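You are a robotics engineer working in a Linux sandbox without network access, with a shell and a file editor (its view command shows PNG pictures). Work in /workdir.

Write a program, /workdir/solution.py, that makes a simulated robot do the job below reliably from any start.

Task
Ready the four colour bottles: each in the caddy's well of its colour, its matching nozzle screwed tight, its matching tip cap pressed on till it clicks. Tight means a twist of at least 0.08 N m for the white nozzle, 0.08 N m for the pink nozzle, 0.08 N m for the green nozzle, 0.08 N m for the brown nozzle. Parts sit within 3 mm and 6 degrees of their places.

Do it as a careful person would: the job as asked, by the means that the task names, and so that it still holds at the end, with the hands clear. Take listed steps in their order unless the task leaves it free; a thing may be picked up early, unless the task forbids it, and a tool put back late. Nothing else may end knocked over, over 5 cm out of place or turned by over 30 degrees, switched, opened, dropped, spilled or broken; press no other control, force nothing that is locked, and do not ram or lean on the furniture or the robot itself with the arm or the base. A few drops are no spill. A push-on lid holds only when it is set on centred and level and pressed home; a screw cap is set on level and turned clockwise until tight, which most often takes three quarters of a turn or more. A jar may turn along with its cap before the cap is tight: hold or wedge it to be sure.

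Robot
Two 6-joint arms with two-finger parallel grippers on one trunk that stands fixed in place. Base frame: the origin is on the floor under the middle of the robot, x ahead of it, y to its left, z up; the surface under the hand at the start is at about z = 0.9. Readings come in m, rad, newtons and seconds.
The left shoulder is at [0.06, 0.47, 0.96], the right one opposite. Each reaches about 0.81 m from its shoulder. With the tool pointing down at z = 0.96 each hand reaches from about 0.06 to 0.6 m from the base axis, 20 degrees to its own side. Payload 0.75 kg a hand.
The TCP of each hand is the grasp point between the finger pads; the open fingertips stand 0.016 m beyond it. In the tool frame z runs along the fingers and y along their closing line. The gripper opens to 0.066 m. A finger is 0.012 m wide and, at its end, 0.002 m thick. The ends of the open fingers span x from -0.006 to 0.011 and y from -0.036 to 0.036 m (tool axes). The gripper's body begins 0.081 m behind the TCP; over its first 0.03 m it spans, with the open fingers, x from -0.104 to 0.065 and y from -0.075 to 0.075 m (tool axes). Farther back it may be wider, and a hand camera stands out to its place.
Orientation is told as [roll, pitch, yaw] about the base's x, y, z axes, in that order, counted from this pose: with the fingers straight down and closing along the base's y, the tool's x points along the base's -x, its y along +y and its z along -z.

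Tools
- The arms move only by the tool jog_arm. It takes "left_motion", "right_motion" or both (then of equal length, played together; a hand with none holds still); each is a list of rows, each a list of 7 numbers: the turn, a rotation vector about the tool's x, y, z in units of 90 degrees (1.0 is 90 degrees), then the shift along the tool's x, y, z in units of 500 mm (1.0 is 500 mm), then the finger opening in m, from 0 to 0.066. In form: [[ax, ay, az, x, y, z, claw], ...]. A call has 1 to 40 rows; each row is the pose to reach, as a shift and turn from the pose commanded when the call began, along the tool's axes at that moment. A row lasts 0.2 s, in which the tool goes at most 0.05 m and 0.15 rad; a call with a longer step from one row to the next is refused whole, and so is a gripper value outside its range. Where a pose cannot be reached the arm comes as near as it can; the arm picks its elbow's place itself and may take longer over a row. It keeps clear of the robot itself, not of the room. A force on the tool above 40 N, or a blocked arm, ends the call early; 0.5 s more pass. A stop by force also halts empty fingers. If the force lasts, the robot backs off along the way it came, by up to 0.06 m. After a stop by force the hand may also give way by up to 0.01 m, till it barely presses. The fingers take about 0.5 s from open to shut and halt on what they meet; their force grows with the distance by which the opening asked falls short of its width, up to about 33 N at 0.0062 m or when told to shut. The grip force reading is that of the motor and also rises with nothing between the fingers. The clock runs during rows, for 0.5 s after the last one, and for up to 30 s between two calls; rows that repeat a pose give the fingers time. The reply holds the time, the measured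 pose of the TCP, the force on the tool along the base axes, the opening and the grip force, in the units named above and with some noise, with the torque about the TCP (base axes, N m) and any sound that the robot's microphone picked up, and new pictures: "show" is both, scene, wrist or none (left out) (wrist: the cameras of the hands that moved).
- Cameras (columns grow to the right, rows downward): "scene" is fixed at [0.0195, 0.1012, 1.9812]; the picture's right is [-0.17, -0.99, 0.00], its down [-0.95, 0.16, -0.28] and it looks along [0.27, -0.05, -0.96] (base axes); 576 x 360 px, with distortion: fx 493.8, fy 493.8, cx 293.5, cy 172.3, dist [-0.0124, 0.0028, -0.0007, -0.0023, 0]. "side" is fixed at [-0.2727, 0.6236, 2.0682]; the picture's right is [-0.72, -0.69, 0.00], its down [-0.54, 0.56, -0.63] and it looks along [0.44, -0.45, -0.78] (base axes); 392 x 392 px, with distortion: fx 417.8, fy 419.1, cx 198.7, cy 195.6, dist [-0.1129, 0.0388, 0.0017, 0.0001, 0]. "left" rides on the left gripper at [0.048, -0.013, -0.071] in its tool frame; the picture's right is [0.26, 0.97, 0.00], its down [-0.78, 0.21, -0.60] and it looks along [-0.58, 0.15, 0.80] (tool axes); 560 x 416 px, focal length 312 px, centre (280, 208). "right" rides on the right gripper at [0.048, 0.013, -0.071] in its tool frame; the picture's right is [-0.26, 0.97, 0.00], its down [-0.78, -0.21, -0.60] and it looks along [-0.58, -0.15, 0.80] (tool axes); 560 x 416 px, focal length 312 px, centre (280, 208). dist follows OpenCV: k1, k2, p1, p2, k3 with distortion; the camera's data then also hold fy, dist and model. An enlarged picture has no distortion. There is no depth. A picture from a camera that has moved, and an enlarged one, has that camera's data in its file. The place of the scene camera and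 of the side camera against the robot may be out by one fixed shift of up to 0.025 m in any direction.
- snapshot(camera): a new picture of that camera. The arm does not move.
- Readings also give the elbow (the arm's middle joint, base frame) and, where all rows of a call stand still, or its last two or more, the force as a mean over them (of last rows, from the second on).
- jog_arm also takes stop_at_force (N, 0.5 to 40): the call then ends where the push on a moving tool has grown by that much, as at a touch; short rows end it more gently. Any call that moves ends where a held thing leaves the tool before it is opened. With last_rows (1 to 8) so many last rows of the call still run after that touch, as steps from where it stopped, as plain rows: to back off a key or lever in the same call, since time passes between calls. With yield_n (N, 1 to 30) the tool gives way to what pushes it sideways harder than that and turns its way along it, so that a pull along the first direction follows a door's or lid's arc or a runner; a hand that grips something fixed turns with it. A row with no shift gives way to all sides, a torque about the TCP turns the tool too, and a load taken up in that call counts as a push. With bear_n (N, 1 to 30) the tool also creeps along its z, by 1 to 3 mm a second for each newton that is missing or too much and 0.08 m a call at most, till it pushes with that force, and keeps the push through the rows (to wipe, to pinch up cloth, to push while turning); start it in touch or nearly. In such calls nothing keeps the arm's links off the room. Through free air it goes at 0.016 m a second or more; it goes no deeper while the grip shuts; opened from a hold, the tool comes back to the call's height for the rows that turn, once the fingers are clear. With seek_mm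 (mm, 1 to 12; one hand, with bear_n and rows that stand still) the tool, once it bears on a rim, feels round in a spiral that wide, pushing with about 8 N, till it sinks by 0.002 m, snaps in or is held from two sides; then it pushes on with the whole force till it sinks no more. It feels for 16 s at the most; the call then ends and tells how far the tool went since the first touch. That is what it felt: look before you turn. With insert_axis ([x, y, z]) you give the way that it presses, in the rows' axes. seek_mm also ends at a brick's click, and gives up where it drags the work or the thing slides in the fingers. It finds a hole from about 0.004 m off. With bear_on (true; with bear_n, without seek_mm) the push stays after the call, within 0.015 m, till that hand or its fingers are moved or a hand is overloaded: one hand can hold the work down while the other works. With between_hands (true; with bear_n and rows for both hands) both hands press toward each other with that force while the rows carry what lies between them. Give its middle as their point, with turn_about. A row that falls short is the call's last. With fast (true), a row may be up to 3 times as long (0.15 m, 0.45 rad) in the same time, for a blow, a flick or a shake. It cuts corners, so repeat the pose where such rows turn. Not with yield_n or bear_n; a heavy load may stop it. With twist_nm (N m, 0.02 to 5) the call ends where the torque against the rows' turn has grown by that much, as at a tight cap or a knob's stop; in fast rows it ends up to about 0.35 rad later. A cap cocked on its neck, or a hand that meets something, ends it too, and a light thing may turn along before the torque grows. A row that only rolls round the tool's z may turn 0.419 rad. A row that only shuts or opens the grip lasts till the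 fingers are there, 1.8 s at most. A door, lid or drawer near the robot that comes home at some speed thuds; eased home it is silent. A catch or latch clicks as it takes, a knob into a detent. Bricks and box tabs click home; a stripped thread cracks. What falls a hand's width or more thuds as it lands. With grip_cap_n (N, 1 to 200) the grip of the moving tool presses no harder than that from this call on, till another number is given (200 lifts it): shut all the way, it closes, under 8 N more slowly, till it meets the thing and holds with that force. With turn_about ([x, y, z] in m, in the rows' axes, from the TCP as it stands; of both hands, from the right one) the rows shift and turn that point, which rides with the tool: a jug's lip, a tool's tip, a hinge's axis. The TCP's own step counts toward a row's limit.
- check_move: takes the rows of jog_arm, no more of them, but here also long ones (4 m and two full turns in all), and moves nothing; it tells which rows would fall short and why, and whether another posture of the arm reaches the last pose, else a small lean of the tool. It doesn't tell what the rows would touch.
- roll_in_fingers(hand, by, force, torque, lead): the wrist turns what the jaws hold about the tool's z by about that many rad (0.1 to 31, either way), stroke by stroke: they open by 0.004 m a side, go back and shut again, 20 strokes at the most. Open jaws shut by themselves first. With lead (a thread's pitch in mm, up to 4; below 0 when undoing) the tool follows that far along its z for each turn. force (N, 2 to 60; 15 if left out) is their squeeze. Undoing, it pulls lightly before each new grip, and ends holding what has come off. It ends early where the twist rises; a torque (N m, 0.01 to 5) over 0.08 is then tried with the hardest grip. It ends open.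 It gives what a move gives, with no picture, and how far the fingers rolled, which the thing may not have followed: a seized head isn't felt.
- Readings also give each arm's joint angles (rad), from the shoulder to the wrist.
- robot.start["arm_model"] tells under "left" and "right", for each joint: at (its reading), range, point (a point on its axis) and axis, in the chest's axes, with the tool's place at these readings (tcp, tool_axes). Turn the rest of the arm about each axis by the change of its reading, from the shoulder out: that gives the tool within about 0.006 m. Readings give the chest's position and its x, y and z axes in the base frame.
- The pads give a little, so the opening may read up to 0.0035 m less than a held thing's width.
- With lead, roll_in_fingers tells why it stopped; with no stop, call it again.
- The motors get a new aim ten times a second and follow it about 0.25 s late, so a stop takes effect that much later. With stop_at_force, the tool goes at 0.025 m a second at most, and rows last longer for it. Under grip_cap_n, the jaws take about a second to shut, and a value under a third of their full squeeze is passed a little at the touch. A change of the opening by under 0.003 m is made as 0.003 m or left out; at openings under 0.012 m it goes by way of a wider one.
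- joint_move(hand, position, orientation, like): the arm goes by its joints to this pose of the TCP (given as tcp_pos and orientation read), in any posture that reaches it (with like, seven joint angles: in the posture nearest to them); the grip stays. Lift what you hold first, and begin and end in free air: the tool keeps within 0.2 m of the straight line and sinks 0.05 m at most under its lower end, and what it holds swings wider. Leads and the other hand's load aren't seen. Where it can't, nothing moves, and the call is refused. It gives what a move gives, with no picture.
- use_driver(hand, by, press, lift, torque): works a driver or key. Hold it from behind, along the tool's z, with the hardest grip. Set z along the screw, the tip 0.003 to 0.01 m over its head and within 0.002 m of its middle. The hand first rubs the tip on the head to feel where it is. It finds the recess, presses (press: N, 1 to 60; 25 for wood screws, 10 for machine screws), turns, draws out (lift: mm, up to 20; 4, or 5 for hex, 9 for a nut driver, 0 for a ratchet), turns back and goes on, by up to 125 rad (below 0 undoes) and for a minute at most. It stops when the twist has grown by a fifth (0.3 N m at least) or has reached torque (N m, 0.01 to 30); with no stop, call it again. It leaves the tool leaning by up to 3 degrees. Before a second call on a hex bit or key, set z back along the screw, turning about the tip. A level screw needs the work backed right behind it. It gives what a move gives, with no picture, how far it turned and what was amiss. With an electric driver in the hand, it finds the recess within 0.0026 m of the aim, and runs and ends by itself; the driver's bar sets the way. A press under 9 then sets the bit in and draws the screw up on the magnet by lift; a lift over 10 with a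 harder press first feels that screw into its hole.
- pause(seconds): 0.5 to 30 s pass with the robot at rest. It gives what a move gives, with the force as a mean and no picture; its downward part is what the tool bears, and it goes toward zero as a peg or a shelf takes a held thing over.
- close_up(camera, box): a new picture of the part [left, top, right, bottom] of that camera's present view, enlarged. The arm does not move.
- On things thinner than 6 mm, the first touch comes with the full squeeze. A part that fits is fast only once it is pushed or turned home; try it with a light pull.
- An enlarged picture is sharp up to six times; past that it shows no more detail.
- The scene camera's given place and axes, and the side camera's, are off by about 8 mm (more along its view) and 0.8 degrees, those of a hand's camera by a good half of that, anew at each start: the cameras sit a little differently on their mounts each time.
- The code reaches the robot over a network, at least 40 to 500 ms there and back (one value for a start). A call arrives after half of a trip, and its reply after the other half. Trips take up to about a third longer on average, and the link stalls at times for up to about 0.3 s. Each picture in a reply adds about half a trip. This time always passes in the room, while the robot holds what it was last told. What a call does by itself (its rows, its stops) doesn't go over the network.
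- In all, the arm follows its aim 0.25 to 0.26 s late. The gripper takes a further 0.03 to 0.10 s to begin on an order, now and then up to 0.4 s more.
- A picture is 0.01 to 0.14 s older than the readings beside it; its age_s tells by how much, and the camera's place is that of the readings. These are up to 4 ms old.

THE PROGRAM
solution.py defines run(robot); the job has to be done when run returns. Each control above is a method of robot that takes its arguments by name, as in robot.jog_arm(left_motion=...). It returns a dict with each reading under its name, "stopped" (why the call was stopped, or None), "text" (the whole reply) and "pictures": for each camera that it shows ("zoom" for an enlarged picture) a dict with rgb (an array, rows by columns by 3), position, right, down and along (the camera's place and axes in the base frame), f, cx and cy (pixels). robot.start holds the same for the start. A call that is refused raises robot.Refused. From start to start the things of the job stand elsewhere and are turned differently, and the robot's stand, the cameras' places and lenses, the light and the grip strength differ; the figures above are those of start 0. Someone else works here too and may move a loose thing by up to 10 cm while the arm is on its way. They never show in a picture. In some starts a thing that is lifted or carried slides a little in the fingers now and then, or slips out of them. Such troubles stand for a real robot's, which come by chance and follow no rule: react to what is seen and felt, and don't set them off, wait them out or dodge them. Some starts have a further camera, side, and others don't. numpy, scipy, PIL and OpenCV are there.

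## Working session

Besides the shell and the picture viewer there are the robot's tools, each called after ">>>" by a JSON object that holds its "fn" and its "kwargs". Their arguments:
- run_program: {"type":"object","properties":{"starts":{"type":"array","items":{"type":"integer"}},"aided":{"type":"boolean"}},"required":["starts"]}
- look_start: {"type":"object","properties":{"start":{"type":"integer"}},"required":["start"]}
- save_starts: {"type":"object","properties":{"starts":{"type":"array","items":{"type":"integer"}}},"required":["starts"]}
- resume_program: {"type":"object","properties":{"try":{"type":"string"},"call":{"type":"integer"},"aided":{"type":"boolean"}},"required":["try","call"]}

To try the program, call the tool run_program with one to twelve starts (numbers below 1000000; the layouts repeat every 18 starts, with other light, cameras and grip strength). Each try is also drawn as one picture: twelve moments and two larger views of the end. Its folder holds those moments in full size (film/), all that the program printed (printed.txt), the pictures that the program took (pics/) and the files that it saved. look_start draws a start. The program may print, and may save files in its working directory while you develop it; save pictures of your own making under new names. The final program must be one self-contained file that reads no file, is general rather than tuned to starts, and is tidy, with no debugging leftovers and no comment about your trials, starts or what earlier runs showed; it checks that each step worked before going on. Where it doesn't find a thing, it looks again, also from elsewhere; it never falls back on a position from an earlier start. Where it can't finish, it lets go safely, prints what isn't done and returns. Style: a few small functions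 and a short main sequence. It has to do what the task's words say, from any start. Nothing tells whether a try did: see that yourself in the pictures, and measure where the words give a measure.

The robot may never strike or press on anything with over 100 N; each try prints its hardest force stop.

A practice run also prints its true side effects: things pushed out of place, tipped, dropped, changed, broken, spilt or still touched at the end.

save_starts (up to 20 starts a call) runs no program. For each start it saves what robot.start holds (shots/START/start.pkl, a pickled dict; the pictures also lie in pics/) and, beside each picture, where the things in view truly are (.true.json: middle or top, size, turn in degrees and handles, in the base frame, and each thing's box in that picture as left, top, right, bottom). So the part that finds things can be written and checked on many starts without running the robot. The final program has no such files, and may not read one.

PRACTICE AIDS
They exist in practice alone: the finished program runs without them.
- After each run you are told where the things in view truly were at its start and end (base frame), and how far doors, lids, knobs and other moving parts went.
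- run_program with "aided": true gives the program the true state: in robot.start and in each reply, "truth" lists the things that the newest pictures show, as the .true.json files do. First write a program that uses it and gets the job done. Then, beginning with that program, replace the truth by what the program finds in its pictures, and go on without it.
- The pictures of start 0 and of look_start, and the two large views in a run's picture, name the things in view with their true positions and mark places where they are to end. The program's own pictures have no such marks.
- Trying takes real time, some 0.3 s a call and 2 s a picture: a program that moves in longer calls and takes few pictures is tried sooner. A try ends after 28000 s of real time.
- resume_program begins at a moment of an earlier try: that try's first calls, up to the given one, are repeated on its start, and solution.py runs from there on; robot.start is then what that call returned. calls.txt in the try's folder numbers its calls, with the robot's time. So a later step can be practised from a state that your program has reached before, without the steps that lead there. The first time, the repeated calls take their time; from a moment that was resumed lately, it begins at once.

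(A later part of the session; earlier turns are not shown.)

```bash
cd /workdir; cat src/c_arm.py src/e_maps.py src/f_scene.py
```

```text
# ---------------------------------------------------------------- an arm

OPEN = 0.066
FRICTION = np.array([0.003, 0.006, 0.006, 0.001, 0.001, 0.001])


class Arm:
    """One arm: its calibration, where its tool truly is, and its moves."""

    def __init__(self, robot, side):
        self.robot, self.side, self.sign = robot, side, 1 if side == "right" else -1
        self.shoulder = np.add(robot.start["chest position"], robot.start["arm_model"][side]["point"][1])
        self.signs = np.array([self.sign, 1, 1, self.sign, 1, self.sign])
        look = unit([-0.5767, -0.1529 * self.sign, 0.8025])
        right = unit(np.cross([-0.7757, -0.2056 * self.sign, -0.5966], look))
        self.listed_mount = pose(np.stack([right, np.cross(look, right), look], 1),
                                 [0.04804, 0.01275 * self.sign, -0.0709])
        self.home = pose(leaning(0, 0), [0.27, -0.47 * self.sign, 1.17])
        self.mount, self.offsets, self.biases, self.gains = self.listed_mount, np.zeros(11), [], 1.0
        self.friction, self.opening, self.held, self.hold, self.heard = FRICTION, OPEN, None, None, ""
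        self.read(robot.start)
        self.relax()

    def read(self, reply):
        self.reply, value = reply, lambda name: np.array(reply[f"{self.side}_{name}"])
        self.joints = value("joint angles")[[0, 1, 3, 4, 5, 6]] * self.signs
        self.width, self.force, self.torque = float(value("gripper_width")), value("wrist_force"), value("ft_torque")
        self.heard += "".join(reply["text"].split("heard")[1:])
        self.reading = pose(Rotation.from_euler("xyz", value("orientation")).as_matrix() @ np.diag([-1, 1, -1]),
                            value("tcp_pos"))
        if self.side in reply.get("pictures", {}):
            self.biases.append(between(self.reading, self.tool_of(reply["pictures"][self.side])))
        if self.biases:
            self.reading = nudged(self.reading, np.mean(self.biases, 0))

    def relax(self):
        """Take the command to be where the arm now hangs, as it is after a stop."""
        self.aim = forward(self.shoulder, self.joints - sag(self.shoulder, self.joints))
        self.lead, self.trim = np.zeros(6), np.zeros(6)

    def tool_of(self, picture):
        return camera_pose(picture) @ inv(self.listed_mount)

    def base(self, offsets):
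        return pose(turn(np.r_[offsets[6:8], 0]), self.shoulder + offsets[8:]) @ pose(p=-self.shoulder)

    def corrected(self, reading, joints, offsets):
        """The true pose for a reading, given the errors of the six joints and of the arm's base."""
        return (self.base(offsets) @ forward(self.shoulder, joints + offsets[:6])
                @ inv(forward(self.shoulder, joints)) @ reading)

    @property
    def tool(self):
        return self.corrected(self.reading, self.joints, self.offsets)

    @property
    def posture(self):
        return self.joints + self.offsets[:6]

    @property
    def gripping(self):
        return self.opening == 0 and self.width > 0.003

    def reach(self, T):
        return inverse(self.shoulder, inv(self.base(self.offsets)) @ T)

    def tool_at(self, q):
        return self.base(self.offsets) @ forward(self.shoulder, q)

    def command(self, T, push=np.zeros(3)):
        """The joint angles to ask for so that the tool truly comes to T and pushes with a force."""
        q = self.reach(T)
        return q - self.offsets[:6] - sag(self.shoulder, q) + windup(self.shoulder, q, push) + self.trim

    def send(self, aims, **options):
        """Jog through commanded poses."""
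        aims = [T for A, B in zip([self.aim] + aims, aims) for T in line(A, B, 0.045, 0.14)]
        for start in range(0, len(aims), 21):
            steps = [inv(self.aim) @ T for T in aims[start:start + 21]]
            rows = [[*rotvec(S[:3, :3]) / (90 * DEG), *S[:3, 3] / 0.5, self.opening] for S in steps]
            self.read(self.robot.jog_arm(**{self.side + "_motion": np.array(rows).tolist()}, **options))
            self.aim = self.aim @ steps[-1]
            if self.reply["stopped"]:
                self.relax()
                raise Stopped(f"the {self.side} arm was {self.reply['stopped']}")

    def follow(self, path, push=np.zeros(3), **options):
        """Move through these true poses, leading each joint by its friction."""
        commands, aims = [self.command(self.tool)] + [self.command(T, push) for T in path], []
        for last, q in zip(commands, commands[1:]):
            self.lead = np.clip(self.lead + 4 * (q - last), -self.friction, self.friction)
            aims.append(forward(self.shoulder, q + self.lead))
        self.send(aims, **options)

    def glide(self, goal, step=0.02, **options):
        self.follow(line(self.tool, goal, step, 0.11), **options)

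    def settle(self, goal, across=0.0007, height=0.0012, tries=7):
        """Work the joints past their friction till the tool rests at the goal, learning the lead that each way takes."""
        for _ in range(tries):
            miss = between(self.tool, goal)
            if norm(miss[3:5]) < across and abs(miss[5]) < height and norm(miss[:3]) < 0.015:
                return
            error, side = self.command(goal) - self.command(self.tool), self.lead / self.friction
            off = abs(error) > 0.001
            learnt = 0.4 * np.clip(error, -0.01, 0.01) * off * (abs(side) > 0.7)
            self.trim = self.trim + learnt
            self.friction = np.clip(self.friction + np.sign(side) * learnt, 0.0005, 0.015)
            self.lead = np.where(off, np.sign(error), side) * self.friction
            self.send([forward(self.shoulder, self.command(goal) + self.lead)])

    def grip(self, opening, **options):
        self.opening = opening
        self.send([self.aim] * 2, **options)

    def view(self, picture):
        tool = self.corrected(self.tool_of(picture), self.joints, self.offsets)
        view = View(picture, tool @ self.mount, self.gains)
        hide_fingers(view, tool, self.width)
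        view.arm, view.reading, view.joints = self, self.tool_of(picture), self.joints
        return view

    def look(self):
        return self.view(self.robot.snapshot(camera=self.side)["pictures"][self.side])

    def zoom(self, points):
        """An enlarged picture of where these points lie."""
        lens = self.robot.start["pictures"][self.side]
        pixels, size = View(lens, self.tool @ self.mount).project(points), np.array(np.shape(lens["rgb"])[1::-1])
        low, high = np.clip(pixels.min(0), 0, size), np.clip(pixels.max(0), 0, size)
        half = size / 2 * np.clip(((high - low + 30) / size).max(), 1 / 5, 1)
        middle = np.clip((low + high) / 2, half, size - half)
        box = np.r_[middle - half, middle + half].round().astype(int).tolist()
        return self.view(self.robot.close_up(camera=self.side, box=box)["pictures"]["zoom"])

    def vantages(self, eye, target):
        """Tool poses, handiest first, that put the camera at eye with the target clear of the fingers."""
        ray = frame(self.mount[:3, :3] @ [0, -0.15, 1], self.mount[:3, 3])
        poses = [frame(np.subtract(target, eye), eye) @ pose(turn(UP * spin)) @ inv(ray)
                 for spin in np.arange(0, 360, 15) * DEG]
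        return sorted((T for T in poses if leeway(self.reach(T)) > 0.15),
                      key=lambda T: norm(self.reach(T)[3:] - self.joints[3:]) + abs(self.reach(T)[3]))


# ---------------------------------------------------------------- maps of the table

CELL, BOARD = 0.002, 0.008
GRID = np.stack(np.meshgrid(np.arange(0.14, 0.8, CELL), np.arange(-0.8, 0.66, CELL), [0], indexing="ij"), -1)[:, :, 0]


def cells(points):
    """The indices of the map cells under these points."""
    index = np.round((np.asarray(points) - GRID[0, 0])[..., :2] / CELL).astype(int)
    return tuple(np.clip(index, 0, np.subtract(GRID.shape[:2], 1)).T)


def disc(radius):
    return cv2.getStructuringElement(cv2.MORPH_ELLIPSE, (2 * round(radius / CELL) + 1,) * 2)


def blurred(layer, radius):
    return cv2.GaussianBlur(layer, (0, 0), radius / CELL)


def overlay(views, measure, height, spread=0.0, quantile=0.5):
    """A measure of the pictures laid on the level plane at this height, as the views agree on it."""
    layers = []
    for view in views:
        pixels = view.project(GRID + UP * height)
        seen = sample(cv2.erode(view.free, np.ones((7, 7))), pixels) > 0.99
        layer = cv2.dilate(sample(measure(view.image).astype(np.float32), pixels) * seen, disc(spread))
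        layers.append(np.where(seen, layer, np.nan))
    rank = np.round((np.isfinite(layers).sum(0) - 1) * quantile - 0.01).astype(int)
    return np.nan_to_num(np.take_along_axis(np.sort(layers, 0), rank[None], 0)[0])


def edginess(image):
    return np.hypot(*np.gradient(cv2.GaussianBlur(tones(image)[..., 0], (0, 0), 1.5)))


def map_boards(views):
    """Where the blue boards lie."""
    blue = overlay(views, lambda image: likeness(image, "board"), TABLE + BOARD, quantile=0.7) > 0.4
    blue = cv2.morphologyEx(blue.astype(np.uint8), cv2.MORPH_OPEN, disc(0.006))
    boards = np.zeros_like(blue)
    for contour in cv2.findContours(blue, cv2.RETR_EXTERNAL, cv2.CHAIN_APPROX_SIMPLE)[0]:
        box = cv2.minAreaRect(contour)
        if 0.12 < min(box[1]) * CELL and max(box[1]) * CELL < 0.26:
            cv2.fillConvexPoly(boards, cv2.boxPoints(box).round().astype(np.int32), 1)
    return boards


def map_clutter(views, known):
    """Where other things stand: whatever shows edges in most views outside the known region, and all behind it."""
    busy = (overlay(views, edginess, TABLE, 0.012, 0.35) > 0.011) & ~known
    busy = cv2.morphologyEx(busy.astype(np.uint8), cv2.MORPH_OPEN, disc(0.012))
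    return np.maximum.accumulate(cv2.erode(busy, disc(0.008)), 0)


def likely_spots(views, shape, colour, boards, region):
    """The places in a region that look most like a thing of this size and colour, best first."""
    height, size = TABLE + min(shape.radius, 0.016), shape.radius
    layer = overlay(views, lambda image: likeness(image, colour), height)
    busy = np.minimum(overlay(views, edginess, height, size / 2) / 0.015, 1) * (1 - cv2.dilate(boards, disc(0.01)))
    if colour == "white":
        layer *= np.maximum(cv2.erode(boards, disc(0.004)), 0.5 * busy)
    layer, busy = blurred(layer, size * 0.6), blurred(busy, size * 0.6)
    ring = [(heading(a)[:2] * (size * 2 + 0.012) / CELL).round().astype(int) for a in np.arange(12) * 30 * DEG]
    score = layer - np.sort([np.roll(layer + 0.3 * busy, step, (0, 1)) for step in ring], 0)[7]
    score[~region] = -1
    while score.max() > 0.03:
        spot = GRID.reshape(-1, 3)[score.argmax()]
        score[norm(GRID - spot, axis=-1) < size * 2] = -1
        yield spot


# ---------------------------------------------------------------- what is where

def slab(front, back, counts):
    """Points that fill the solid between two rectangles, each (x0, x1, y0, y1, z) in mm."""
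    layers = [np.add(front, np.subtract(back, front) * t ** 1.6) for t in np.linspace(0, 1, counts[2])]
    return np.array([(x, y, z) for x0, x1, y0, y1, z in layers
                     for x in np.linspace(x0, x1, counts[0]) for y in np.linspace(y0, y1, counts[1])]) / 1000


FINGER = np.vstack([slab((-2, 7.8, 0, 2.3, 16.3), (-16, 19, 5, 25, -37), (3, 2, 8)),
                    slab((-24, 28, 6, 26, -48), (-30, 22, 7, 28, -68), (3, 2, 2))])
PALM = np.vstack([slab((-27, 24, -75, 75, -78), (-27, 24, -75, 75, -105), (4, 9, 2)),
                  slab((40, 65, -26, 26, -74), (40, 65, -26, 26, -97), (2, 4, 2)),
                  slab((-106, -70, -24, 24, -86), (-112, -40, -24, 24, -128), (4, 4, 3)),
                  slab((-30, 24, -24, 24, -125), (-35, 35, -35, 35, -230), (3, 3, 5))])
CADDY_BOX = np.array(list(itertools.product((-0.5, 0.5), (-0.5, 0.5), (-1, 0)))) * CADDY_SIZE


def bulk(arm, q, opening):
    """Points on the hand and forearm in this posture, and the room that each of them wants."""
    T, elbow, wrist = forward(arm.shoulder, q, links=True)
    hand = np.vstack([FINGER + Y * opening / 2, (FINGER + Y * opening / 2) * [1, -1, 1], PALM])
    points = np.vstack([apply(T, hand), np.linspace(wrist, elbow, 6)])
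    return apply(arm.base(arm.offsets), points), np.r_[np.minimum((FINGER_END[2] - hand[:, 2]) / 12, 0.008), [0.05] * 6]


class Part:
    """A bottle, nozzle or tip cap; its pose is None while it is not known."""

    def __init__(self, shape, colour, seat):
        self.shape, self.colour, self.seat = shape, colour, seat
        self.T, self.last_seen, self.seated, self.turned, self.done = None, None, False, 0, False

    def __str__(self):
        return f"{self.colour} {self.shape.name}"

    @property
    def middle(self):
        return self.shape.middle(self.T)

    def lose(self):
        self.T, self.last_seen, self.seated, self.done = None, self.middle, False, False


class Scene:
    """The arms, the caddy, the parts, and maps of everything else."""

    def __init__(self, robot):
        self.arms, self.refusal = [Arm(robot, "right"), Arm(robot, "left")], robot.Refused
        self.caddy, self.parts, self.bumps = None, {}, []
        self.boards = np.zeros(GRID.shape[:2], np.uint8)
        self.clutter = np.ones(GRID.shape[:2]), np.zeros(GRID.shape[:2])
        for colour in COLOURS:
            seat = None
            for shape in (BOTTLE, NOZZLE, CAP):
                seat = self.parts[shape, colour] = Part(shape, colour, seat)

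    @property
    def front(self):
        """An x from which on there is table."""
        return GRID[self.boards > 0][:, 0].min() if self.boards.any() else self.caddy[0, 3] - 0.1

    def known(self, but=None):
        return [part for part in self.parts.values() if part.T is not None and part is not but]

    def other(self, arm):
        return self.arms[self.arms[0] is arm]

    def by_distance(self, point):
        return sorted(self.arms, key=lambda arm: norm(arm.shoulder - point))

    def floor(self, points):
        return TABLE + BOARD * self.boards[cells(points)]

    def place_of(self, part):
        """The pose at which a part is to be set down."""
        if part.seat is None:
            return pose(p=apply(self.caddy, WELLS[part.colour] - UP * part.shape.sunk))
        top = apply(part.seat.T, UP * part.seat.shape.length)
        return pose(p=[*top[:2], self.final_height(part.seat) + part.seat.shape.length - part.shape.sunk])

    def final_height(self, part):
        return self.place_of(part)[2, 3] - part.shape.draw

    def gaps(self, points, wanted, but=None):
        """The least gaps, beyond what is wanted, from these points to the clutter, the table, the caddy and each part."""
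        side, top = (layer[cells(points)] for layer in self.clutter)
        gaps = [(np.maximum(side, points[:, 2] - top) - wanted).min(),
                (points[:, 2] + 0.0005 - self.floor(points) - wanted).min() * 4, 1]
        if self.caddy is not None:
            local = apply(inv(self.caddy), points) + UP * CADDY_SIZE[2] / 2
            gaps[2] = ((abs(local) - CADDY_SIZE / 2).max(1) - wanted).min()
        for part in self.known(but):
            near = norm(points - part.T[:3, 3], axis=1) < part.shape.length + wanted + 0.04
            gaps.append((part.shape.distance(part.T, points[near]) - wanted[near]).min() if near.any() else 1)
        return np.array(gaps)

    def crowding(self, gaps, but):
        """The cost of these gaps. Things whose bounds are only guessed or that would roll aside may be overlapped."""
        firm = np.array([False, True, True] + [part.seated or part.shape is BOTTLE for part in self.known(but)])
        if gaps[firm].min() < -0.003:
            return np.inf
        return 6 * np.exp(-max(gaps.min(), 0) / 0.003) + np.maximum(-gaps, 0) @ np.where(firm, 3000, 700)

    def mask(self, view, part):
        """Hide in a view what stands in front of a part."""
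        eye = view.T[:3, 3]
        for other in self.known(part):
            if other is not part.seat and (other.seat is part and other.seated
                                           or norm(other.middle - eye) < norm(part.middle - eye)):
                other.shape.hide(view, other.T)
        if part.shape is BOTTLE and part.seated:
            view.hide(apply(part.T, BOTTLE.pieces[0].clip(None, [1, 1, BOTTLE.sunk + 0.004])))
        return view


# ---------------------------------------------------------------- planning

BACK_OFF = 0.045


def backed(tool, by=BACK_OFF):
    return tool @ pose(p=-UP * by)


def spun(T, spin):
    return T @ pose(turn(UP * spin))


class Hold:
    """A way to hold a shape: the fingers close across its axis and lean away from it. H is its pose in the tool."""

    def __init__(self, grip, lean, roll, rank=0):
        height, self.width, depth, self.opening = grip
        self.H = inv(pose(leaning(0, lean, roll), UP * height) @ pose(p=UP * depth - FINGER_END))
        self.lean, self.cost = lean, 0.5 * lean + 2.5 * rank


def holds(shape):
    return [Hold(grip, lean * DEG, roll, rank) for rank, grip in enumerate(shape.grips)
            for lean in range(0, 121, 15) for roll in (0, np.pi)]


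def effort(scene, arm, tools, opening, part):
    """What it costs to work at these tool poses: much near things and limits, endless where it cannot be done."""
    postures = [arm.reach(T) for T in tools]
    slack = min(map(leeway, postures))
    if slack < 0.04:
        return np.inf
    gaps = np.min([scene.gaps(*bulk(arm, q, opening), part) for q in postures[:2]], 0)
    bumps = sum(norm(between(tools[0], bump) * [1, 1, 1, 7, 7, 7]) < 0.6 for bump in scene.bumps)
    return scene.crowding(gaps, part) + 2 * np.exp(-slack / 0.15) + 0.15 * abs(postures[0][3]) + 15 * bumps


def best_way(scene, arm, part, T, hold):
    """The cheapest tool pose at which the arm has the part, at pose T, in this hold; and its cost."""
    tools = [spun(T, spin) @ inv(hold.H) for spin in np.arange(0, 360, 15) * DEG]
    ways = [(effort(scene, arm, [G, backed(G), shifted(G, UP * (part.shape.sunk + 0.015))], hold.opening, part), G)
            for G in tools if G[2, 2] < 0.1]
    return min(ways, key=lambda way: way[0], default=(np.inf, None))


def costs(scene, part, T, choices):
    """The cost of each (arm, hold) that works for the part at pose T."""
    ways = {(arm, hold): best_way(scene, arm, part, T, hold)[0] + hold.cost for arm, hold in choices}
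    return {choice: cost for choice, cost in ways.items() if cost < np.inf}


def best_move(start, end):
    return min(((start[choice] + end[choice], choice) for choice in start if choice in end),
               key=lambda move: move[0], default=(np.inf, None))


def free_spots(scene, part):
    """Level places with much room around them, for both arms and near the part."""
    spots = GRID[::10, ::10].reshape(-1, 3) + UP * TABLE
    spots = spots[(spots[:, 0] > scene.front + 0.02) & (abs(spots[:, 1]) < 0.55) & (spots[:, 0] < 0.55)]
    ring = np.array([heading(a) for a in np.arange(8) * 45 * DEG]) * (part.shape.length / 4 + 0.015)
    spots = [p + UP * (scene.floor(p) - TABLE) for p in spots if np.ptp(scene.floor(p + ring)) == 0]
    rooms = [scene.gaps(p + UP * np.array([[0.02], [0.1]]), np.zeros(2), part).min() for p in spots]
    chosen = []
    for span in (lambda p: max(norm(p - arm.shoulder) for arm in scene.arms), lambda p: norm(p - part.middle) / 2):
        ranked = sorted((span(p) - 1.5 * min(room, 0.07), k) for k, (p, room) in enumerate(zip(spots, rooms))
                        if room > part.shape.radius + 0.02)
        count = len(chosen) + 3
        for _, k in ranked:
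            if len(chosen) < count and all(norm(spots[k] - p) > 0.05 for p in chosen):
                chosen.append(spots[k])
    return chosen


def plan(scene, part):
    """The next move for a part: the arm, the hold, and a resting pose if it cannot go straight to its place."""
    choices = list(itertools.product(scene.arms, holds(part.shape)))
    start, end = costs(scene, part, part.T, choices), costs(scene, part, scene.place_of(part), choices)
    cost, choice = best_move(start, end)
    best, spots = (cost, choice, None), free_spots(scene, part) if cost > 7 else []
    for tilt in part.shape.tilts[:1 if part.shape is BOTTLE else 2]:
        for spot, azimuth in itertools.product(spots, np.arange(0, 360, 45 if tilt else 360) * DEG):
            if best[0] > 12 or not tilt:
                rest = part.shape.resting(spot, tilt, azimuth)
                cost, choice = best_move(start, costs(scene, part, rest, start))
                if cost + 3 < best[0]:
                    cost += 2 + best_move(costs(scene, part, rest, end), end)[0]
                    best = min(best, (cost, choice, rest), key=lambda move: move[0])
    if best[1] is None:
        raise Trouble(f"there is no way to move the {part}")
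    return *best[1], best[2]


def route(arm, start, end, height):
    """Postures from start to end, by the joints, with the shoulder raising the tool to this height on the way."""
    def raised(q):
        p = arm.tool_at(q)[:3, 3]
        return np.maximum(q - np.eye(6)[1] * max(height - p[2], 0) / max(norm((p - arm.shoulder)[:2]), 0.2), LOWEST)

    corners, path = [start, raised(start), raised(end), end], []
    for a, b in zip(corners, corners[1:]):
        count = int(norm((b - a) * [0.55, 0.55, 0.45, 0.3, 0.33, 0.27]) / 0.032 + 0.99)
        path += [*np.linspace(a, b, count + 1)[1:], b] if count else []
    return path or [end]


def travel(scene, arm, goal, opening=None):
    """Take the hand, and what it holds, to a pose by the lowest route that stays clear of everything."""
    if norm(scene.other(arm).tool[:3, 3] - scene.other(arm).home[:3, 3]) > 0.05 and goal is not arm.home:
        travel(scene, scene.other(arm), scene.other(arm).home)
    start, end, routes = arm.posture, arm.reach(goal), []
    if leeway(end) < 0:
        raise Trouble(f"the {arm.side} arm cannot reach {goal[:3, 3].round(3)}")
    arm.opening = arm.opening if opening is None else opening

    def spare(q):
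        points, wanted = bulk(arm, q, max(arm.width, arm.opening))
        if arm.held:
            load = apply(arm.tool_at(q) @ arm.hold.H, arm.held.shape.points[::4])
            points, wanted = np.vstack([points, load]), np.r_[wanted, np.zeros(len(load))]
        along = min(norm(arm.tool_at(q)[:3, 3] - T[:3, 3]) for T in (arm.tool, goal))
        return scene.gaps(points, wanted + min(along / 4, 0.025), arm.held)

    enough = np.minimum(spare(start), spare(end)).clip(None, 0) - 0.002
    for height in (0, 0.98, 1.04, 1.1, 1.16, 1.22, 1.28, 1.34):
        path = route(arm, start, end, height)
        routes.append((min((spare(q) - enough).min() for q in path), path))
        if routes[-1][0] > 0:
            break
    arm.follow([arm.tool_at(q) for q in max(routes, key=lambda entry: entry[0])[1]])
    if norm(between(arm.tool, goal)[3:]) > 0.03:
        raise Trouble(f"the {arm.side} arm did not get to {goal[:3, 3].round(3)}")
```

```bash
cd /workdir; cat src/g_calib.py src/h_job.py src/z_main.py
```

```text
# ---------------------------------------------------------------- calibration

def aim(scene, arm, eye, target):
    """Bring a hand's camera, with the fingers open, to look at the target from about this place."""
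    inward = unit((arm.shoulder - eye) * [1, 1, 0]) + UP / 3
    for step in np.arange(0, 0.3, 0.02):
        for T in arm.vantages(eye + inward * step, target):
            if scene.gaps(*bulk(arm, arm.reach(T), OPEN)).min() > 0.005:
                return travel(scene, arm, T, OPEN)
    raise Trouble(f"the {arm.side} hand cannot look at {np.round(target, 2)}")


def measure_mount(scene, arm):
    """Find the camera's true place on the hand from pictures of the fingers at two openings."""
    fits = []
    for shift in (0, 0.08, 0.16):
        travel(scene, arm, shifted(arm.home, (X + UP / 2) * shift))
        shots = []
        for opening in (0.036, OPEN):
            arm.grip(opening, show="wrist")
            shots.append((View(arm.reply["pictures"][arm.side], np.eye(4)), arm.width))
        fits.append(fit_mount(arm.listed_mount, shots[::-1]))
        if fits[-1][1] > 0.85:
            break
    arm.mount = arm.fingers_mount = max(fits, key=lambda fit: fit[1])[0]


def adjust(arms, traces, caddy):
    """Fit the joint offsets, the mounts and the caddy's place to all edges seen.

    Returns the caddy's pose and how far (pixels) each trace still misses.
    """
    def unpack(x):
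        return ([a.offsets + x[3 + 17 * k:14 + 17 * k] for k, a in enumerate(arms)],
                [nudged(a.mount, x[14 + 17 * k:20 + 17 * k]) for k, a in enumerate(arms)],
                nudged(caddy, np.r_[0, 0, x[:3], 0]))

    def misses(x):
        offsets, mounts, place = unpack(x)
        sides = [arms.index(t.view.arm) for t in traces]
        return [t.misses(place, arms[k].corrected(t.view.reading, t.view.joints, offsets[k]) @ mounts[k])
                for t, k in zip(traces, sides)]

    def residuals(x):
        drift = [between(a.fingers_mount, m) * np.repeat([3000, 15000], 3) for a, m in zip(arms, unpack(x)[1])]
        loose = [o * [120, 240, 240, 40, 40, 40, 500, 500, 1000, 1000, 1000] for o in unpack(x)[0]]
        return np.concatenate(misses(x) + drift + loose + [x[:3] * 20])

    x = least_squares(residuals, np.zeros(3 + 17 * len(arms)), x_scale=0.01, max_nfev=6).x
    (offsets, mounts, place), errors = unpack(x), [np.sqrt(np.mean(m ** 2)) for m in misses(x)]
    for arm, o, m in zip(arms, offsets, mounts):
        arm.offsets, arm.mount = o, m
    return place, errors


def find_caddy(scene):
    """Look for the caddy over the whole middle of the table, from one side after the other."""
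    for x, y, arm in ((0.3, -0.1, 0), (0.3, 0.1, 1), (0.36, -0.2, 0), (0.36, 0.2, 1), (0.22, -0.02, 0)):
        aim(scene, scene.arms[arm], np.array([x, y, 1.3]), [x + 0.08, y / 3, TABLE])
        view = scene.arms[arm].look()
        trace, scene.caddy = trace_caddy(view, search_caddy(view, (0.4, y / 3), 0.24, np.arange(0, 360, 6) * DEG))
        if trace:
            return
    raise Trouble("the caddy was not found")


def caddy_traces(scene, arm):
    """Look at the caddy with the wrist in many postures, and give the edges seen each time."""
    for off, tilt, roll, height in ((-10, 10, 0, 0.22), (25, 20, 0, 0.26), (-35, 25, 60, 0.25), (20, 30, 140, 0.22),
                                    (-20, 45, 150, 0.26), (10, 20, -70, 0.28), (-25, 30, -130, 0.26)):
        target = scene.caddy[:3, 3] - 0.03 * arm.sign * Y
        R = leaning(azimuth_of(target - arm.shoulder) + arm.sign * off * DEG, tilt * DEG, arm.sign * roll * DEG)
        ray = R @ arm.mount[:3, :3] @ unit([0, -0.22, 1])
        T = pose(R, target + ray * height / ray[2] - R @ arm.mount[:3, 3])
        poses = [shifted(T, step * unit((arm.shoulder - T[:3, 3]) * [1, 1, 0])) for step in np.arange(0, 0.3, 0.01)]
        for T in [T for T in poses if leeway(arm.reach(T)) > 0.1 and T[0, 3] < target[0]][:1]:
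            travel(scene, arm, T)
            view, yaws = arm.look(), azimuth_of(scene.caddy[:3, 0]) + np.arange(-9, 10, 3) * DEG
            trace = trace_caddy(view, search_caddy(view, scene.caddy[:3, 3], 0.07, yaws))[0]
            if trace:
                yield trace


def calibrate(scene):
    """Work out where the tools and cameras truly are, relative to the caddy."""
    for arm in scene.arms:
        measure_mount(scene, arm)
    for _ in range(3):
        find_caddy(scene)
        traces, errors = [], [np.inf]
        for trace in itertools.chain(*(caddy_traces(scene, arm) for arm in scene.arms)):
            traces.append(trace)
            scene.caddy, errors = adjust(scene.arms, traces, scene.caddy)
        views = [[t.view for t in traces if t.view.arm is arm] for arm in scene.arms]
        if max(errors) < 2.5 and min(map(len, views)) > 3:
            for arm, own in zip(scene.arms, views):
                arm.gains = grey_gains(own)
            return
        for arm in scene.arms:
            arm.offsets, arm.mount = np.zeros(11), arm.fingers_mount
    raise Trouble("the views of the caddy do not agree")


# ---------------------------------------------------------------- finding the parts

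SURVEY = dict(right=[(0.25, 0.08, 0.33, -0.02), (0.26, 0.25, 0.35, 0.2), (0.44, 0.2, 0.5, 0.16),
                     (0.5, 0.34, 0.55, 0.32), (0.55, 0.47, 0.58, 0.47), (0.5, 0.62, 0.54, 0.62),
                     (0.3, 0.6, 0.36, 0.58), (0.33, 0.42, 0.38, 0.4)],
              left=[(0.25, 0.08, 0.33, 0), (0.42, 0.16, 0.48, 0.14), (0.5, 0.36, 0.5, 0.34),
                    (0.25, 0.44, 0.38, 0.38), (0.22, 0.25, 0.38, 0.25)])


def survey(scene, shift=0.0):
    """Take pictures of the whole table; each entry of SURVEY is where a camera stands and where it looks."""
    views = []
    for arm in scene.arms:
        for x, y, to_x, to_y in SURVEY[arm.side]:
            aim(scene, arm, np.array([x - shift, (shift - y) * arm.sign, 1.31]), [to_x, -to_y * arm.sign, TABLE])
            views.append(arm.look())
            views[-1].hide(apply(scene.caddy, CADDY_BOX))
    return views


def look_at(scene, shape, spot):
    """Bring the nearest hand's camera close to a spot; returns that arm."""
    arm = scene.by_distance(spot)[0]
    aim(scene, arm, spot + UP * (0.27 + shape.length / 3) + unit((arm.shoulder - spot) * [1, 1, 0]) * 0.12, spot)
    return arm


def inspect(scene, shape, spot):
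    """Look closely at a spot; if a part of this shape is there, note its pose."""
    spot = spot * [1, 1, 0] + UP * scene.floor(spot)
    around = spot + UP * shape.length / 2 + np.r_[np.eye(3), -np.eye(3)] * (shape.length / 2 + 0.02)
    view = look_at(scene, shape, spot).zoom(around)
    T, share = recognise_resting(shape, view, spot, shape.radius + 0.008)
    part = scene.parts.get((shape, colour_of(shape, view, T)))
    if share > 0.74 and part and part.T is None:
        ray, sunk = shape.middle(T) - view.T[:3, 3], scene.floor(shape.middle(T)) - shape.foot(T)
        part.T = shifted(T, ray / ray[2] * sunk) if abs(sunk) < 0.005 else T


def search(scene, views, part):
    """Inspect the places that look most like a part in these views, until it is found."""
    for view, other in itertools.product(views, scene.known()):
        other.shape.hide(view, other.T)
    near = np.min([norm(GRID - arm.shoulder * [1, 1, 0], axis=-1) for arm in scene.arms], 0) < 0.68
    spots = likely_spots(views, part.shape, part.colour, scene.boards, near & (GRID[..., 0] > scene.front - 0.07))
    for spot in itertools.islice(spots, 5):
        if part.T is None:
            inspect(scene, part.shape, spot)


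def take_stock(scene):
    """Map the boards, find the parts, and mark whatever else stands about as to be kept clear of."""
    views = survey(scene)
    scene.boards = map_boards(views)
    for shape, colour in itertools.product((BOTTLE, NOZZLE, CAP), COLOURS[::-1]):
        search(scene, views, scene.parts[shape, colour])
    for view, part in itertools.product(views, scene.known()):
        part.shape.hide(view, part.T)
    from_caddy = norm(np.maximum(abs(apply(inv(scene.caddy), GRID)) - CADDY_SIZE / 2, 0)[..., :2], axis=-1)
    clutter = map_clutter(views, (cv2.dilate(scene.boards, disc(0.02)) > 0) | (from_caddy < 0.015)
                          | (GRID[..., 0] < scene.front + 0.05))
    outside, inside = (cv2.distanceTransform(mask, cv2.DIST_L2, 5) * CELL for mask in (1 - clutter, clutter))
    scene.clutter = outside - inside, TABLE + np.clip(1.5 * (from_caddy - 0.02), 0, 0.28)


def find(scene, part):
    """Make sure that a part's pose is known, looking again if it was lost."""
    if part.T is None and part.last_seen is not None:
        inspect(scene, part.shape, part.last_seen)
    for shift in (0, 0.05):
        if part.T is None:
            search(scene, survey(scene, shift), part)
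    if part.T is None:
        raise Trouble(f"the {part} was not found")


def observe(scene, arm, part, slack=RESTING):
    """Correct a part's pose from an enlarged picture; False if it is not seen where it should be."""
    view = scene.mask(arm.zoom(apply(part.T, part.shape.points)), part)
    T, share = fit_shape(part.shape, view, part.T, slack)
    if share > 0.6:
        part.T = T
    return share > 0.6


def check_hold(scene, arm):
    """See how the held part sits in the fingers."""
    part, axes = arm.held, arm.tool[:3, :3]
    part.T = arm.tool @ arm.hold.H
    if not arm.gripping:
        raise Trouble(f"the {part} slipped out of the fingers")
    view = arm.zoom(apply(part.T, part.shape.points))
    T, share = fit_shape(part.shape, view, part.T, GRIPPED, axes)
    if share < 0.8:
        poses = [arm.tool @ pose(turn(Y * a)) @ arm.hold.H for a in np.arange(-60, 61, 6) * DEG]
        T, share = best_fit([(T, share), recognise(part.shape, view, poses, 0.012, GRIPPED, axes, axes.T[::2])])
    if share < 0.5:
        raise Trouble(f"the {part} is not seen in the fingers")
    part.T, arm.hold.H = T, inv(arm.tool) @ T


# ---------------------------------------------------------------- moving a part

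def close_in(arm, tool):
    """Move straight along the fingers to a pose, having settled just short of it."""
    arm.glide(backed(tool, 0.014))
    arm.settle(backed(tool, 0.014))
    arm.glide(tool, 0.006)
    arm.settle(tool, tries=2)


def let_go(arm):
    """Stop pushing, open the fingers and draw them back."""
    arm.follow([arm.tool])
    arm.grip(min(max(arm.hold.opening, arm.width + 0.005), OPEN))
    arm.held = None
    arm.glide(backed(arm.tool), 0.012)
    arm.hold = None


def pick(scene, arm, part, hold):
    """Take a part, after a last look at it, and lift it."""
    planned, tool = part.T, best_way(scene, arm, part, part.T, hold)[1]
    travel(scene, arm, backed(tool), hold.opening)
    if not observe(scene, arm, part):
        part.lose()
        raise Trouble(f"the {part} is no longer where it was")
    arm.hold, arm.heard = copy.copy(hold), ""
    close_in(arm, part.T @ inv(planned) @ tool)
    arm.grip(0)
    if abs(arm.width + 0.001 - hold.width) > 0.003:
        part.lose()
        raise Trouble(f"the fingers missed the {part}")
    arm.held, part.seated, part.turned = part, False, 0
    arm.glide(shifted(arm.tool, UP * 0.03), 0.01)
    check_hold(scene, arm)


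def hover(scene, arm, goal, height):
    """Carry the held part to a height above the goal."""
    tool = best_way(scene, arm, arm.held, goal, arm.hold)[1]
    if tool is None:
        raise Trouble(f"the {arm.held} cannot be set down as it is held")
    travel(scene, arm, shifted(tool, UP * height))


def poise(arm, goal, height):
    """Bring the held part to rest at a height above the goal; returns the tool pose that would have it at the goal."""
    R = turn(np.cross((arm.tool @ arm.hold.H)[:3, 2], goal[:3, 2])) @ arm.tool[:3, :3]
    tool = pose(R, goal[:3, 3] - R @ arm.hold.H[:3, 3])
    arm.glide(shifted(tool, UP * height), 0.008)
    arm.settle(shifted(tool, UP * height))
    arm.held.T = arm.tool @ arm.hold.H
    return tool


def lower(arm, goal, sunk):
    """Lower the held part to the goal, straight over the last stretch; returns how far above it it stays."""
    tool = poise(arm, goal, sunk + 0.004)
    arm.follow(line(shifted(tool, UP * (sunk + 0.004)), shifted(tool, -UP * 0.002), 0.003, 0.1))
    for force in (4, 8):
        if arm.tool[2, 3] > tool[2, 3] + 0.0015:
            arm.follow([shifted(tool, -UP * 0.002)] * 2, -UP * force)
    arm.held.T = arm.tool @ arm.hold.H
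    return arm.held.T[2, 3] - goal[2, 3]


def set_down(scene, arm, rest):
    """Set the held part down on the table."""
    hover(scene, arm, rest, 0.015)
    check_hold(scene, arm)
    lower(arm, rest, 0)
    arm.held.T = rest
    let_go(arm)


def set_in(scene, arm):
    """Set the held part into its place, and keep hold of it."""
    part = arm.held
    for _ in range(3):
        hover(scene, arm, scene.place_of(part), part.shape.sunk + 0.016)
        check_hold(scene, arm)
        if part.seat:
            poise(arm, scene.place_of(part), part.shape.sunk + 0.005)
            part.seat.T[2, 3] = scene.final_height(part.seat)
            observe(scene, arm, part.seat, SEATED)
        if lower(arm, scene.place_of(part), part.shape.sunk) < 0.004:
            part.T, part.seated, arm.held = scene.place_of(part), True, None
            return
        arm.glide(shifted(arm.tool, UP * 0.02))
    raise Trouble(f"the {part} does not go into its place")


def bring(scene, part):
    """Take a part to its place, by way of the table if need be; returns the arm that has it there."""
    for _ in range(4):
        find(scene, part)
        arm, hold, rest = plan(scene, part)
        pick(scene, arm, part, hold)
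        if rest is None:
            set_in(scene, arm)
            return arm
        set_down(scene, arm, rest)
    raise Trouble(f"the {part} cannot be brought to its place")


def confirm(scene, arm, part):
    """See that a part that has been let go sits upright in its place."""
    place, slack = scene.place_of(part), RESTING if part.shape is CAP else ASKEW
    for second in (False, True):
        part.T = place
        seen = observe(scene, look_at(scene, part.shape, part.middle) if second else arm, part, slack)
        off = part.middle - part.shape.middle(place)
        if seen and norm(off[:2]) < 0.005 and off[2] < 0.004 and angle(part.T[:3, 2], UP) < 9 * DEG:
            return
    part.seated = False
    if not seen:
        part.lose()
    raise Trouble(f"the {part} does not sit in its place")


def seat(scene, part):
    """Bring a part to its place, let go of it, and see that it stays there."""
    arm = bring(scene, part)
    let_go(arm)
    confirm(scene, arm, part)


# ---------------------------------------------------------------- screwing and pressing

THREAD, TIGHT = 540 * DEG, 0.08


def longest_stroke(scene, part):
    """The arm and the hold that turn a nozzle farthest in one go, and the spins that it passes, clockwise."""
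    strokes = []
    for arm, hold in itertools.product(scene.arms, [hold for hold in holds(NOZZLE) if hold.lean < 0.8]):
        spins, run, last = -np.arange(70) * 7.9 * DEG, [], None
        for spin in spins:
            tool = spun(pose(p=part.T[:3, 3]), spin) @ inv(hold.H)
            cost, q = effort(scene, arm, [tool, backed(tool)], hold.opening, part), arm.reach(tool)
            run = [] if cost > 4 else (run[-18:] if run and abs(q - last).max() < 0.35 else []) + [(spin, cost)]
            last = q
            if len(run) > 2:
                worth = len(run) - 18 * hold.lean - 2.5 * np.mean([cost for spin, cost in run])
                strokes.append((worth, arm, hold, np.array([spin for spin, cost in run])))
    if not strokes:
        raise Trouble(f"the {part} cannot be turned from any side")
    return max(strokes, key=lambda stroke: stroke[0])[1:]


def stroke(arm, tools, push):
    """Grip, push, turn through the tool poses and open; returns the last one reached and whether the twist rose."""
    arm.settle(tools[0], 0.001, tries=3)
    arm.grip(0)
    if abs(arm.width + 0.001 - arm.hold.width) > 0.003:
        raise Trouble("the fingers missed the nozzle")
    arm.follow(tools[:1] * 2, push)
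    try:
        arm.follow(tools + tools[-1:], push, twist_nm=TIGHT * 1.25)
    except Stopped as stop:
        if "torque grew" not in str(stop):
            raise
    reached, tight = np.argmin([norm(between(arm.tool, T)[:3]) for T in tools]), bool(arm.reply["stopped"])
    arm.follow([arm.tool] * 2)
    arm.grip(arm.hold.opening)
    return reached, tight


def screw(scene, part):
    """Turn a nozzle clockwise till it is tight, pressing the bottle into its well so that it cannot turn along."""
    arm, hold, spins = longest_stroke(scene, part)
    push = -UP * 17 + scene.caddy[:3, 0] * 3

    def tool(spin, turned):
        height = scene.place_of(part)[2, 3] + 0.002 - NOZZLE.draw * min(turned / THREAD, 1)
        return spun(pose(p=[*part.T[:2, 3], height]), spin) @ inv(hold.H)

    travel(scene, arm, backed(tool(spins[0], part.turned)), hold.opening)
    observe(scene, arm, part)
    arm.hold, limit, stops = hold, part.turned + THREAD + 300 * DEG, 0
    close_in(arm, tool(spins[0], part.turned))
    while stops < 2 and part.turned < limit:
        reached, tight = stroke(arm, [tool(spin, part.turned + spins[0] - spin) for spin in spins], push)
        part.turned, stops = part.turned + spins[0] - spins[reached], (stops + 1) * tight
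        arm.follow([tool(spin, part.turned) for spin in spins[reached::-1]])
    let_go(arm)
    part.T[2, 3] = scene.final_height(part)
    drawn = observe(scene, arm, part) and part.T[2, 3] < scene.final_height(part) + NOZZLE.draw / 2
    if not (stops and (drawn or part.turned > 0.8 * THREAD)):
        confirm(scene, arm, part)
        raise Trouble(f"the {part} is not tight yet")


def press(arm):
    """Push straight down, harder and harder, till a click is heard."""
    tool = arm.tool
    for force in (8, 14, 20, 25, 30):
        if "snap" not in arm.heard and arm.tool[2, 3] > tool[2, 3] - 0.005:
            arm.follow([tool] * 3, -UP * force)
    arm.follow([arm.tool] * 2)
    return "snap" in arm.heard


def press_top(scene, part):
    """Press on the top of a cap with the shut fingertips; returns the arm and whether it clicked."""
    tips = [Hold((CAP.length, 0, 0, 0), lean * DEG, roll) for lean in (0, 15, 30) for roll in (0, np.pi)]
    ways = costs(scene, part, pose(p=part.T[:3, 3]), itertools.product(scene.arms, tips))
    if not ways:
        raise Trouble(f"the {part} cannot be pressed")
    arm, hold = min(ways, key=ways.get)
    tool = best_way(scene, arm, part, pose(p=part.T[:3, 3]), hold)[1]
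    travel(scene, arm, backed(tool), 0.03)
    before = part.middle
    observe(scene, arm, part)
    arm.grip(0)
    arm.hold, arm.heard = hold, ""
    close_in(arm, shifted(tool, part.middle - before + UP * 0.002))
    arm.glide(shifted(arm.tool, -UP * 0.002))
    clicked = press(arm)
    arm.glide(backed(arm.tool), 0.012)
    arm.grip(0.03)
    arm.hold = None
    return arm, clicked


# ---------------------------------------------------------------- the job

def ready_bottle(scene, part):
    seat(scene, part)


def ready_nozzle(scene, part):
    if not part.seated:
        seat(scene, part)
    screw(scene, part)


def ready_cap(scene, part):
    if part.seated:
        arm, clicked = press_top(scene, part)
    else:
        arm = bring(scene, part)
        clicked = press(arm)
        let_go(arm)
    if not clicked:
        confirm(scene, arm, part)
        raise Trouble(f"the {part} did not click")


def put_aside(scene, arm):
    """Lower the held part onto a free spot, in whatever way suits the hold."""
    part = arm.held
    rests = [part.shape.resting(spot, tilt, azimuth * DEG) for spot in free_spots(scene, part)
             for tilt in part.shape.tilts[:2] for azimuth in range(0, 360, 45 if tilt else 360)]
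    rest = min(rests, key=lambda T: best_way(scene, arm, part, T, arm.hold)[0] + 3 * angle(T[:3, 2], UP))
    hover(scene, arm, rest, 0.015)
    lower(arm, rest, 0)


def recover(scene):
    """After a mishap: note what was dropped, put down what is still held, and free the hands."""
    for arm in scene.arms:
        if arm.held:
            try:
                arm.grip(0)
                if arm.gripping:
                    put_aside(scene, arm)
            except Trouble as trouble:
                print(trouble)
            arm.held.T = arm.tool @ arm.hold.H
            arm.held.lose()
        if arm.hold:
            let_go(arm)


def attempt(scene, step, *things, tries=5):
    """Do a step, recovering and trying again after a mishap; tells whether it worked."""
    for _ in range(tries):
        try:
            recover(scene)
            step(scene, *things)
            return True
        except (Trouble, scene.refusal) as trouble:
            print(trouble)
            if "force" in str(trouble):
                scene.bumps += [arm.tool for arm in scene.arms]
    return False


def park(scene):
    for arm in scene.arms:
        travel(scene, arm, arm.home, OPEN)


def run(robot):
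    scene = Scene(robot)
    if attempt(scene, calibrate, tries=2) and attempt(scene, take_stock, tries=2):
        for shape, step in ((BOTTLE, ready_bottle), (NOZZLE, ready_nozzle), (CAP, ready_cap)):
            for part in (scene.parts[shape, colour] for colour in COLOURS[::-1]):
                part.done = (part.seat is None or part.seat.done) and attempt(scene, step, part)
    attempt(scene, park)
    undone = [str(part) for part in scene.parts.values() if not part.done]
    print("Not done: " + ", ".join(undone) if undone else "All four bottles are ready.")
```

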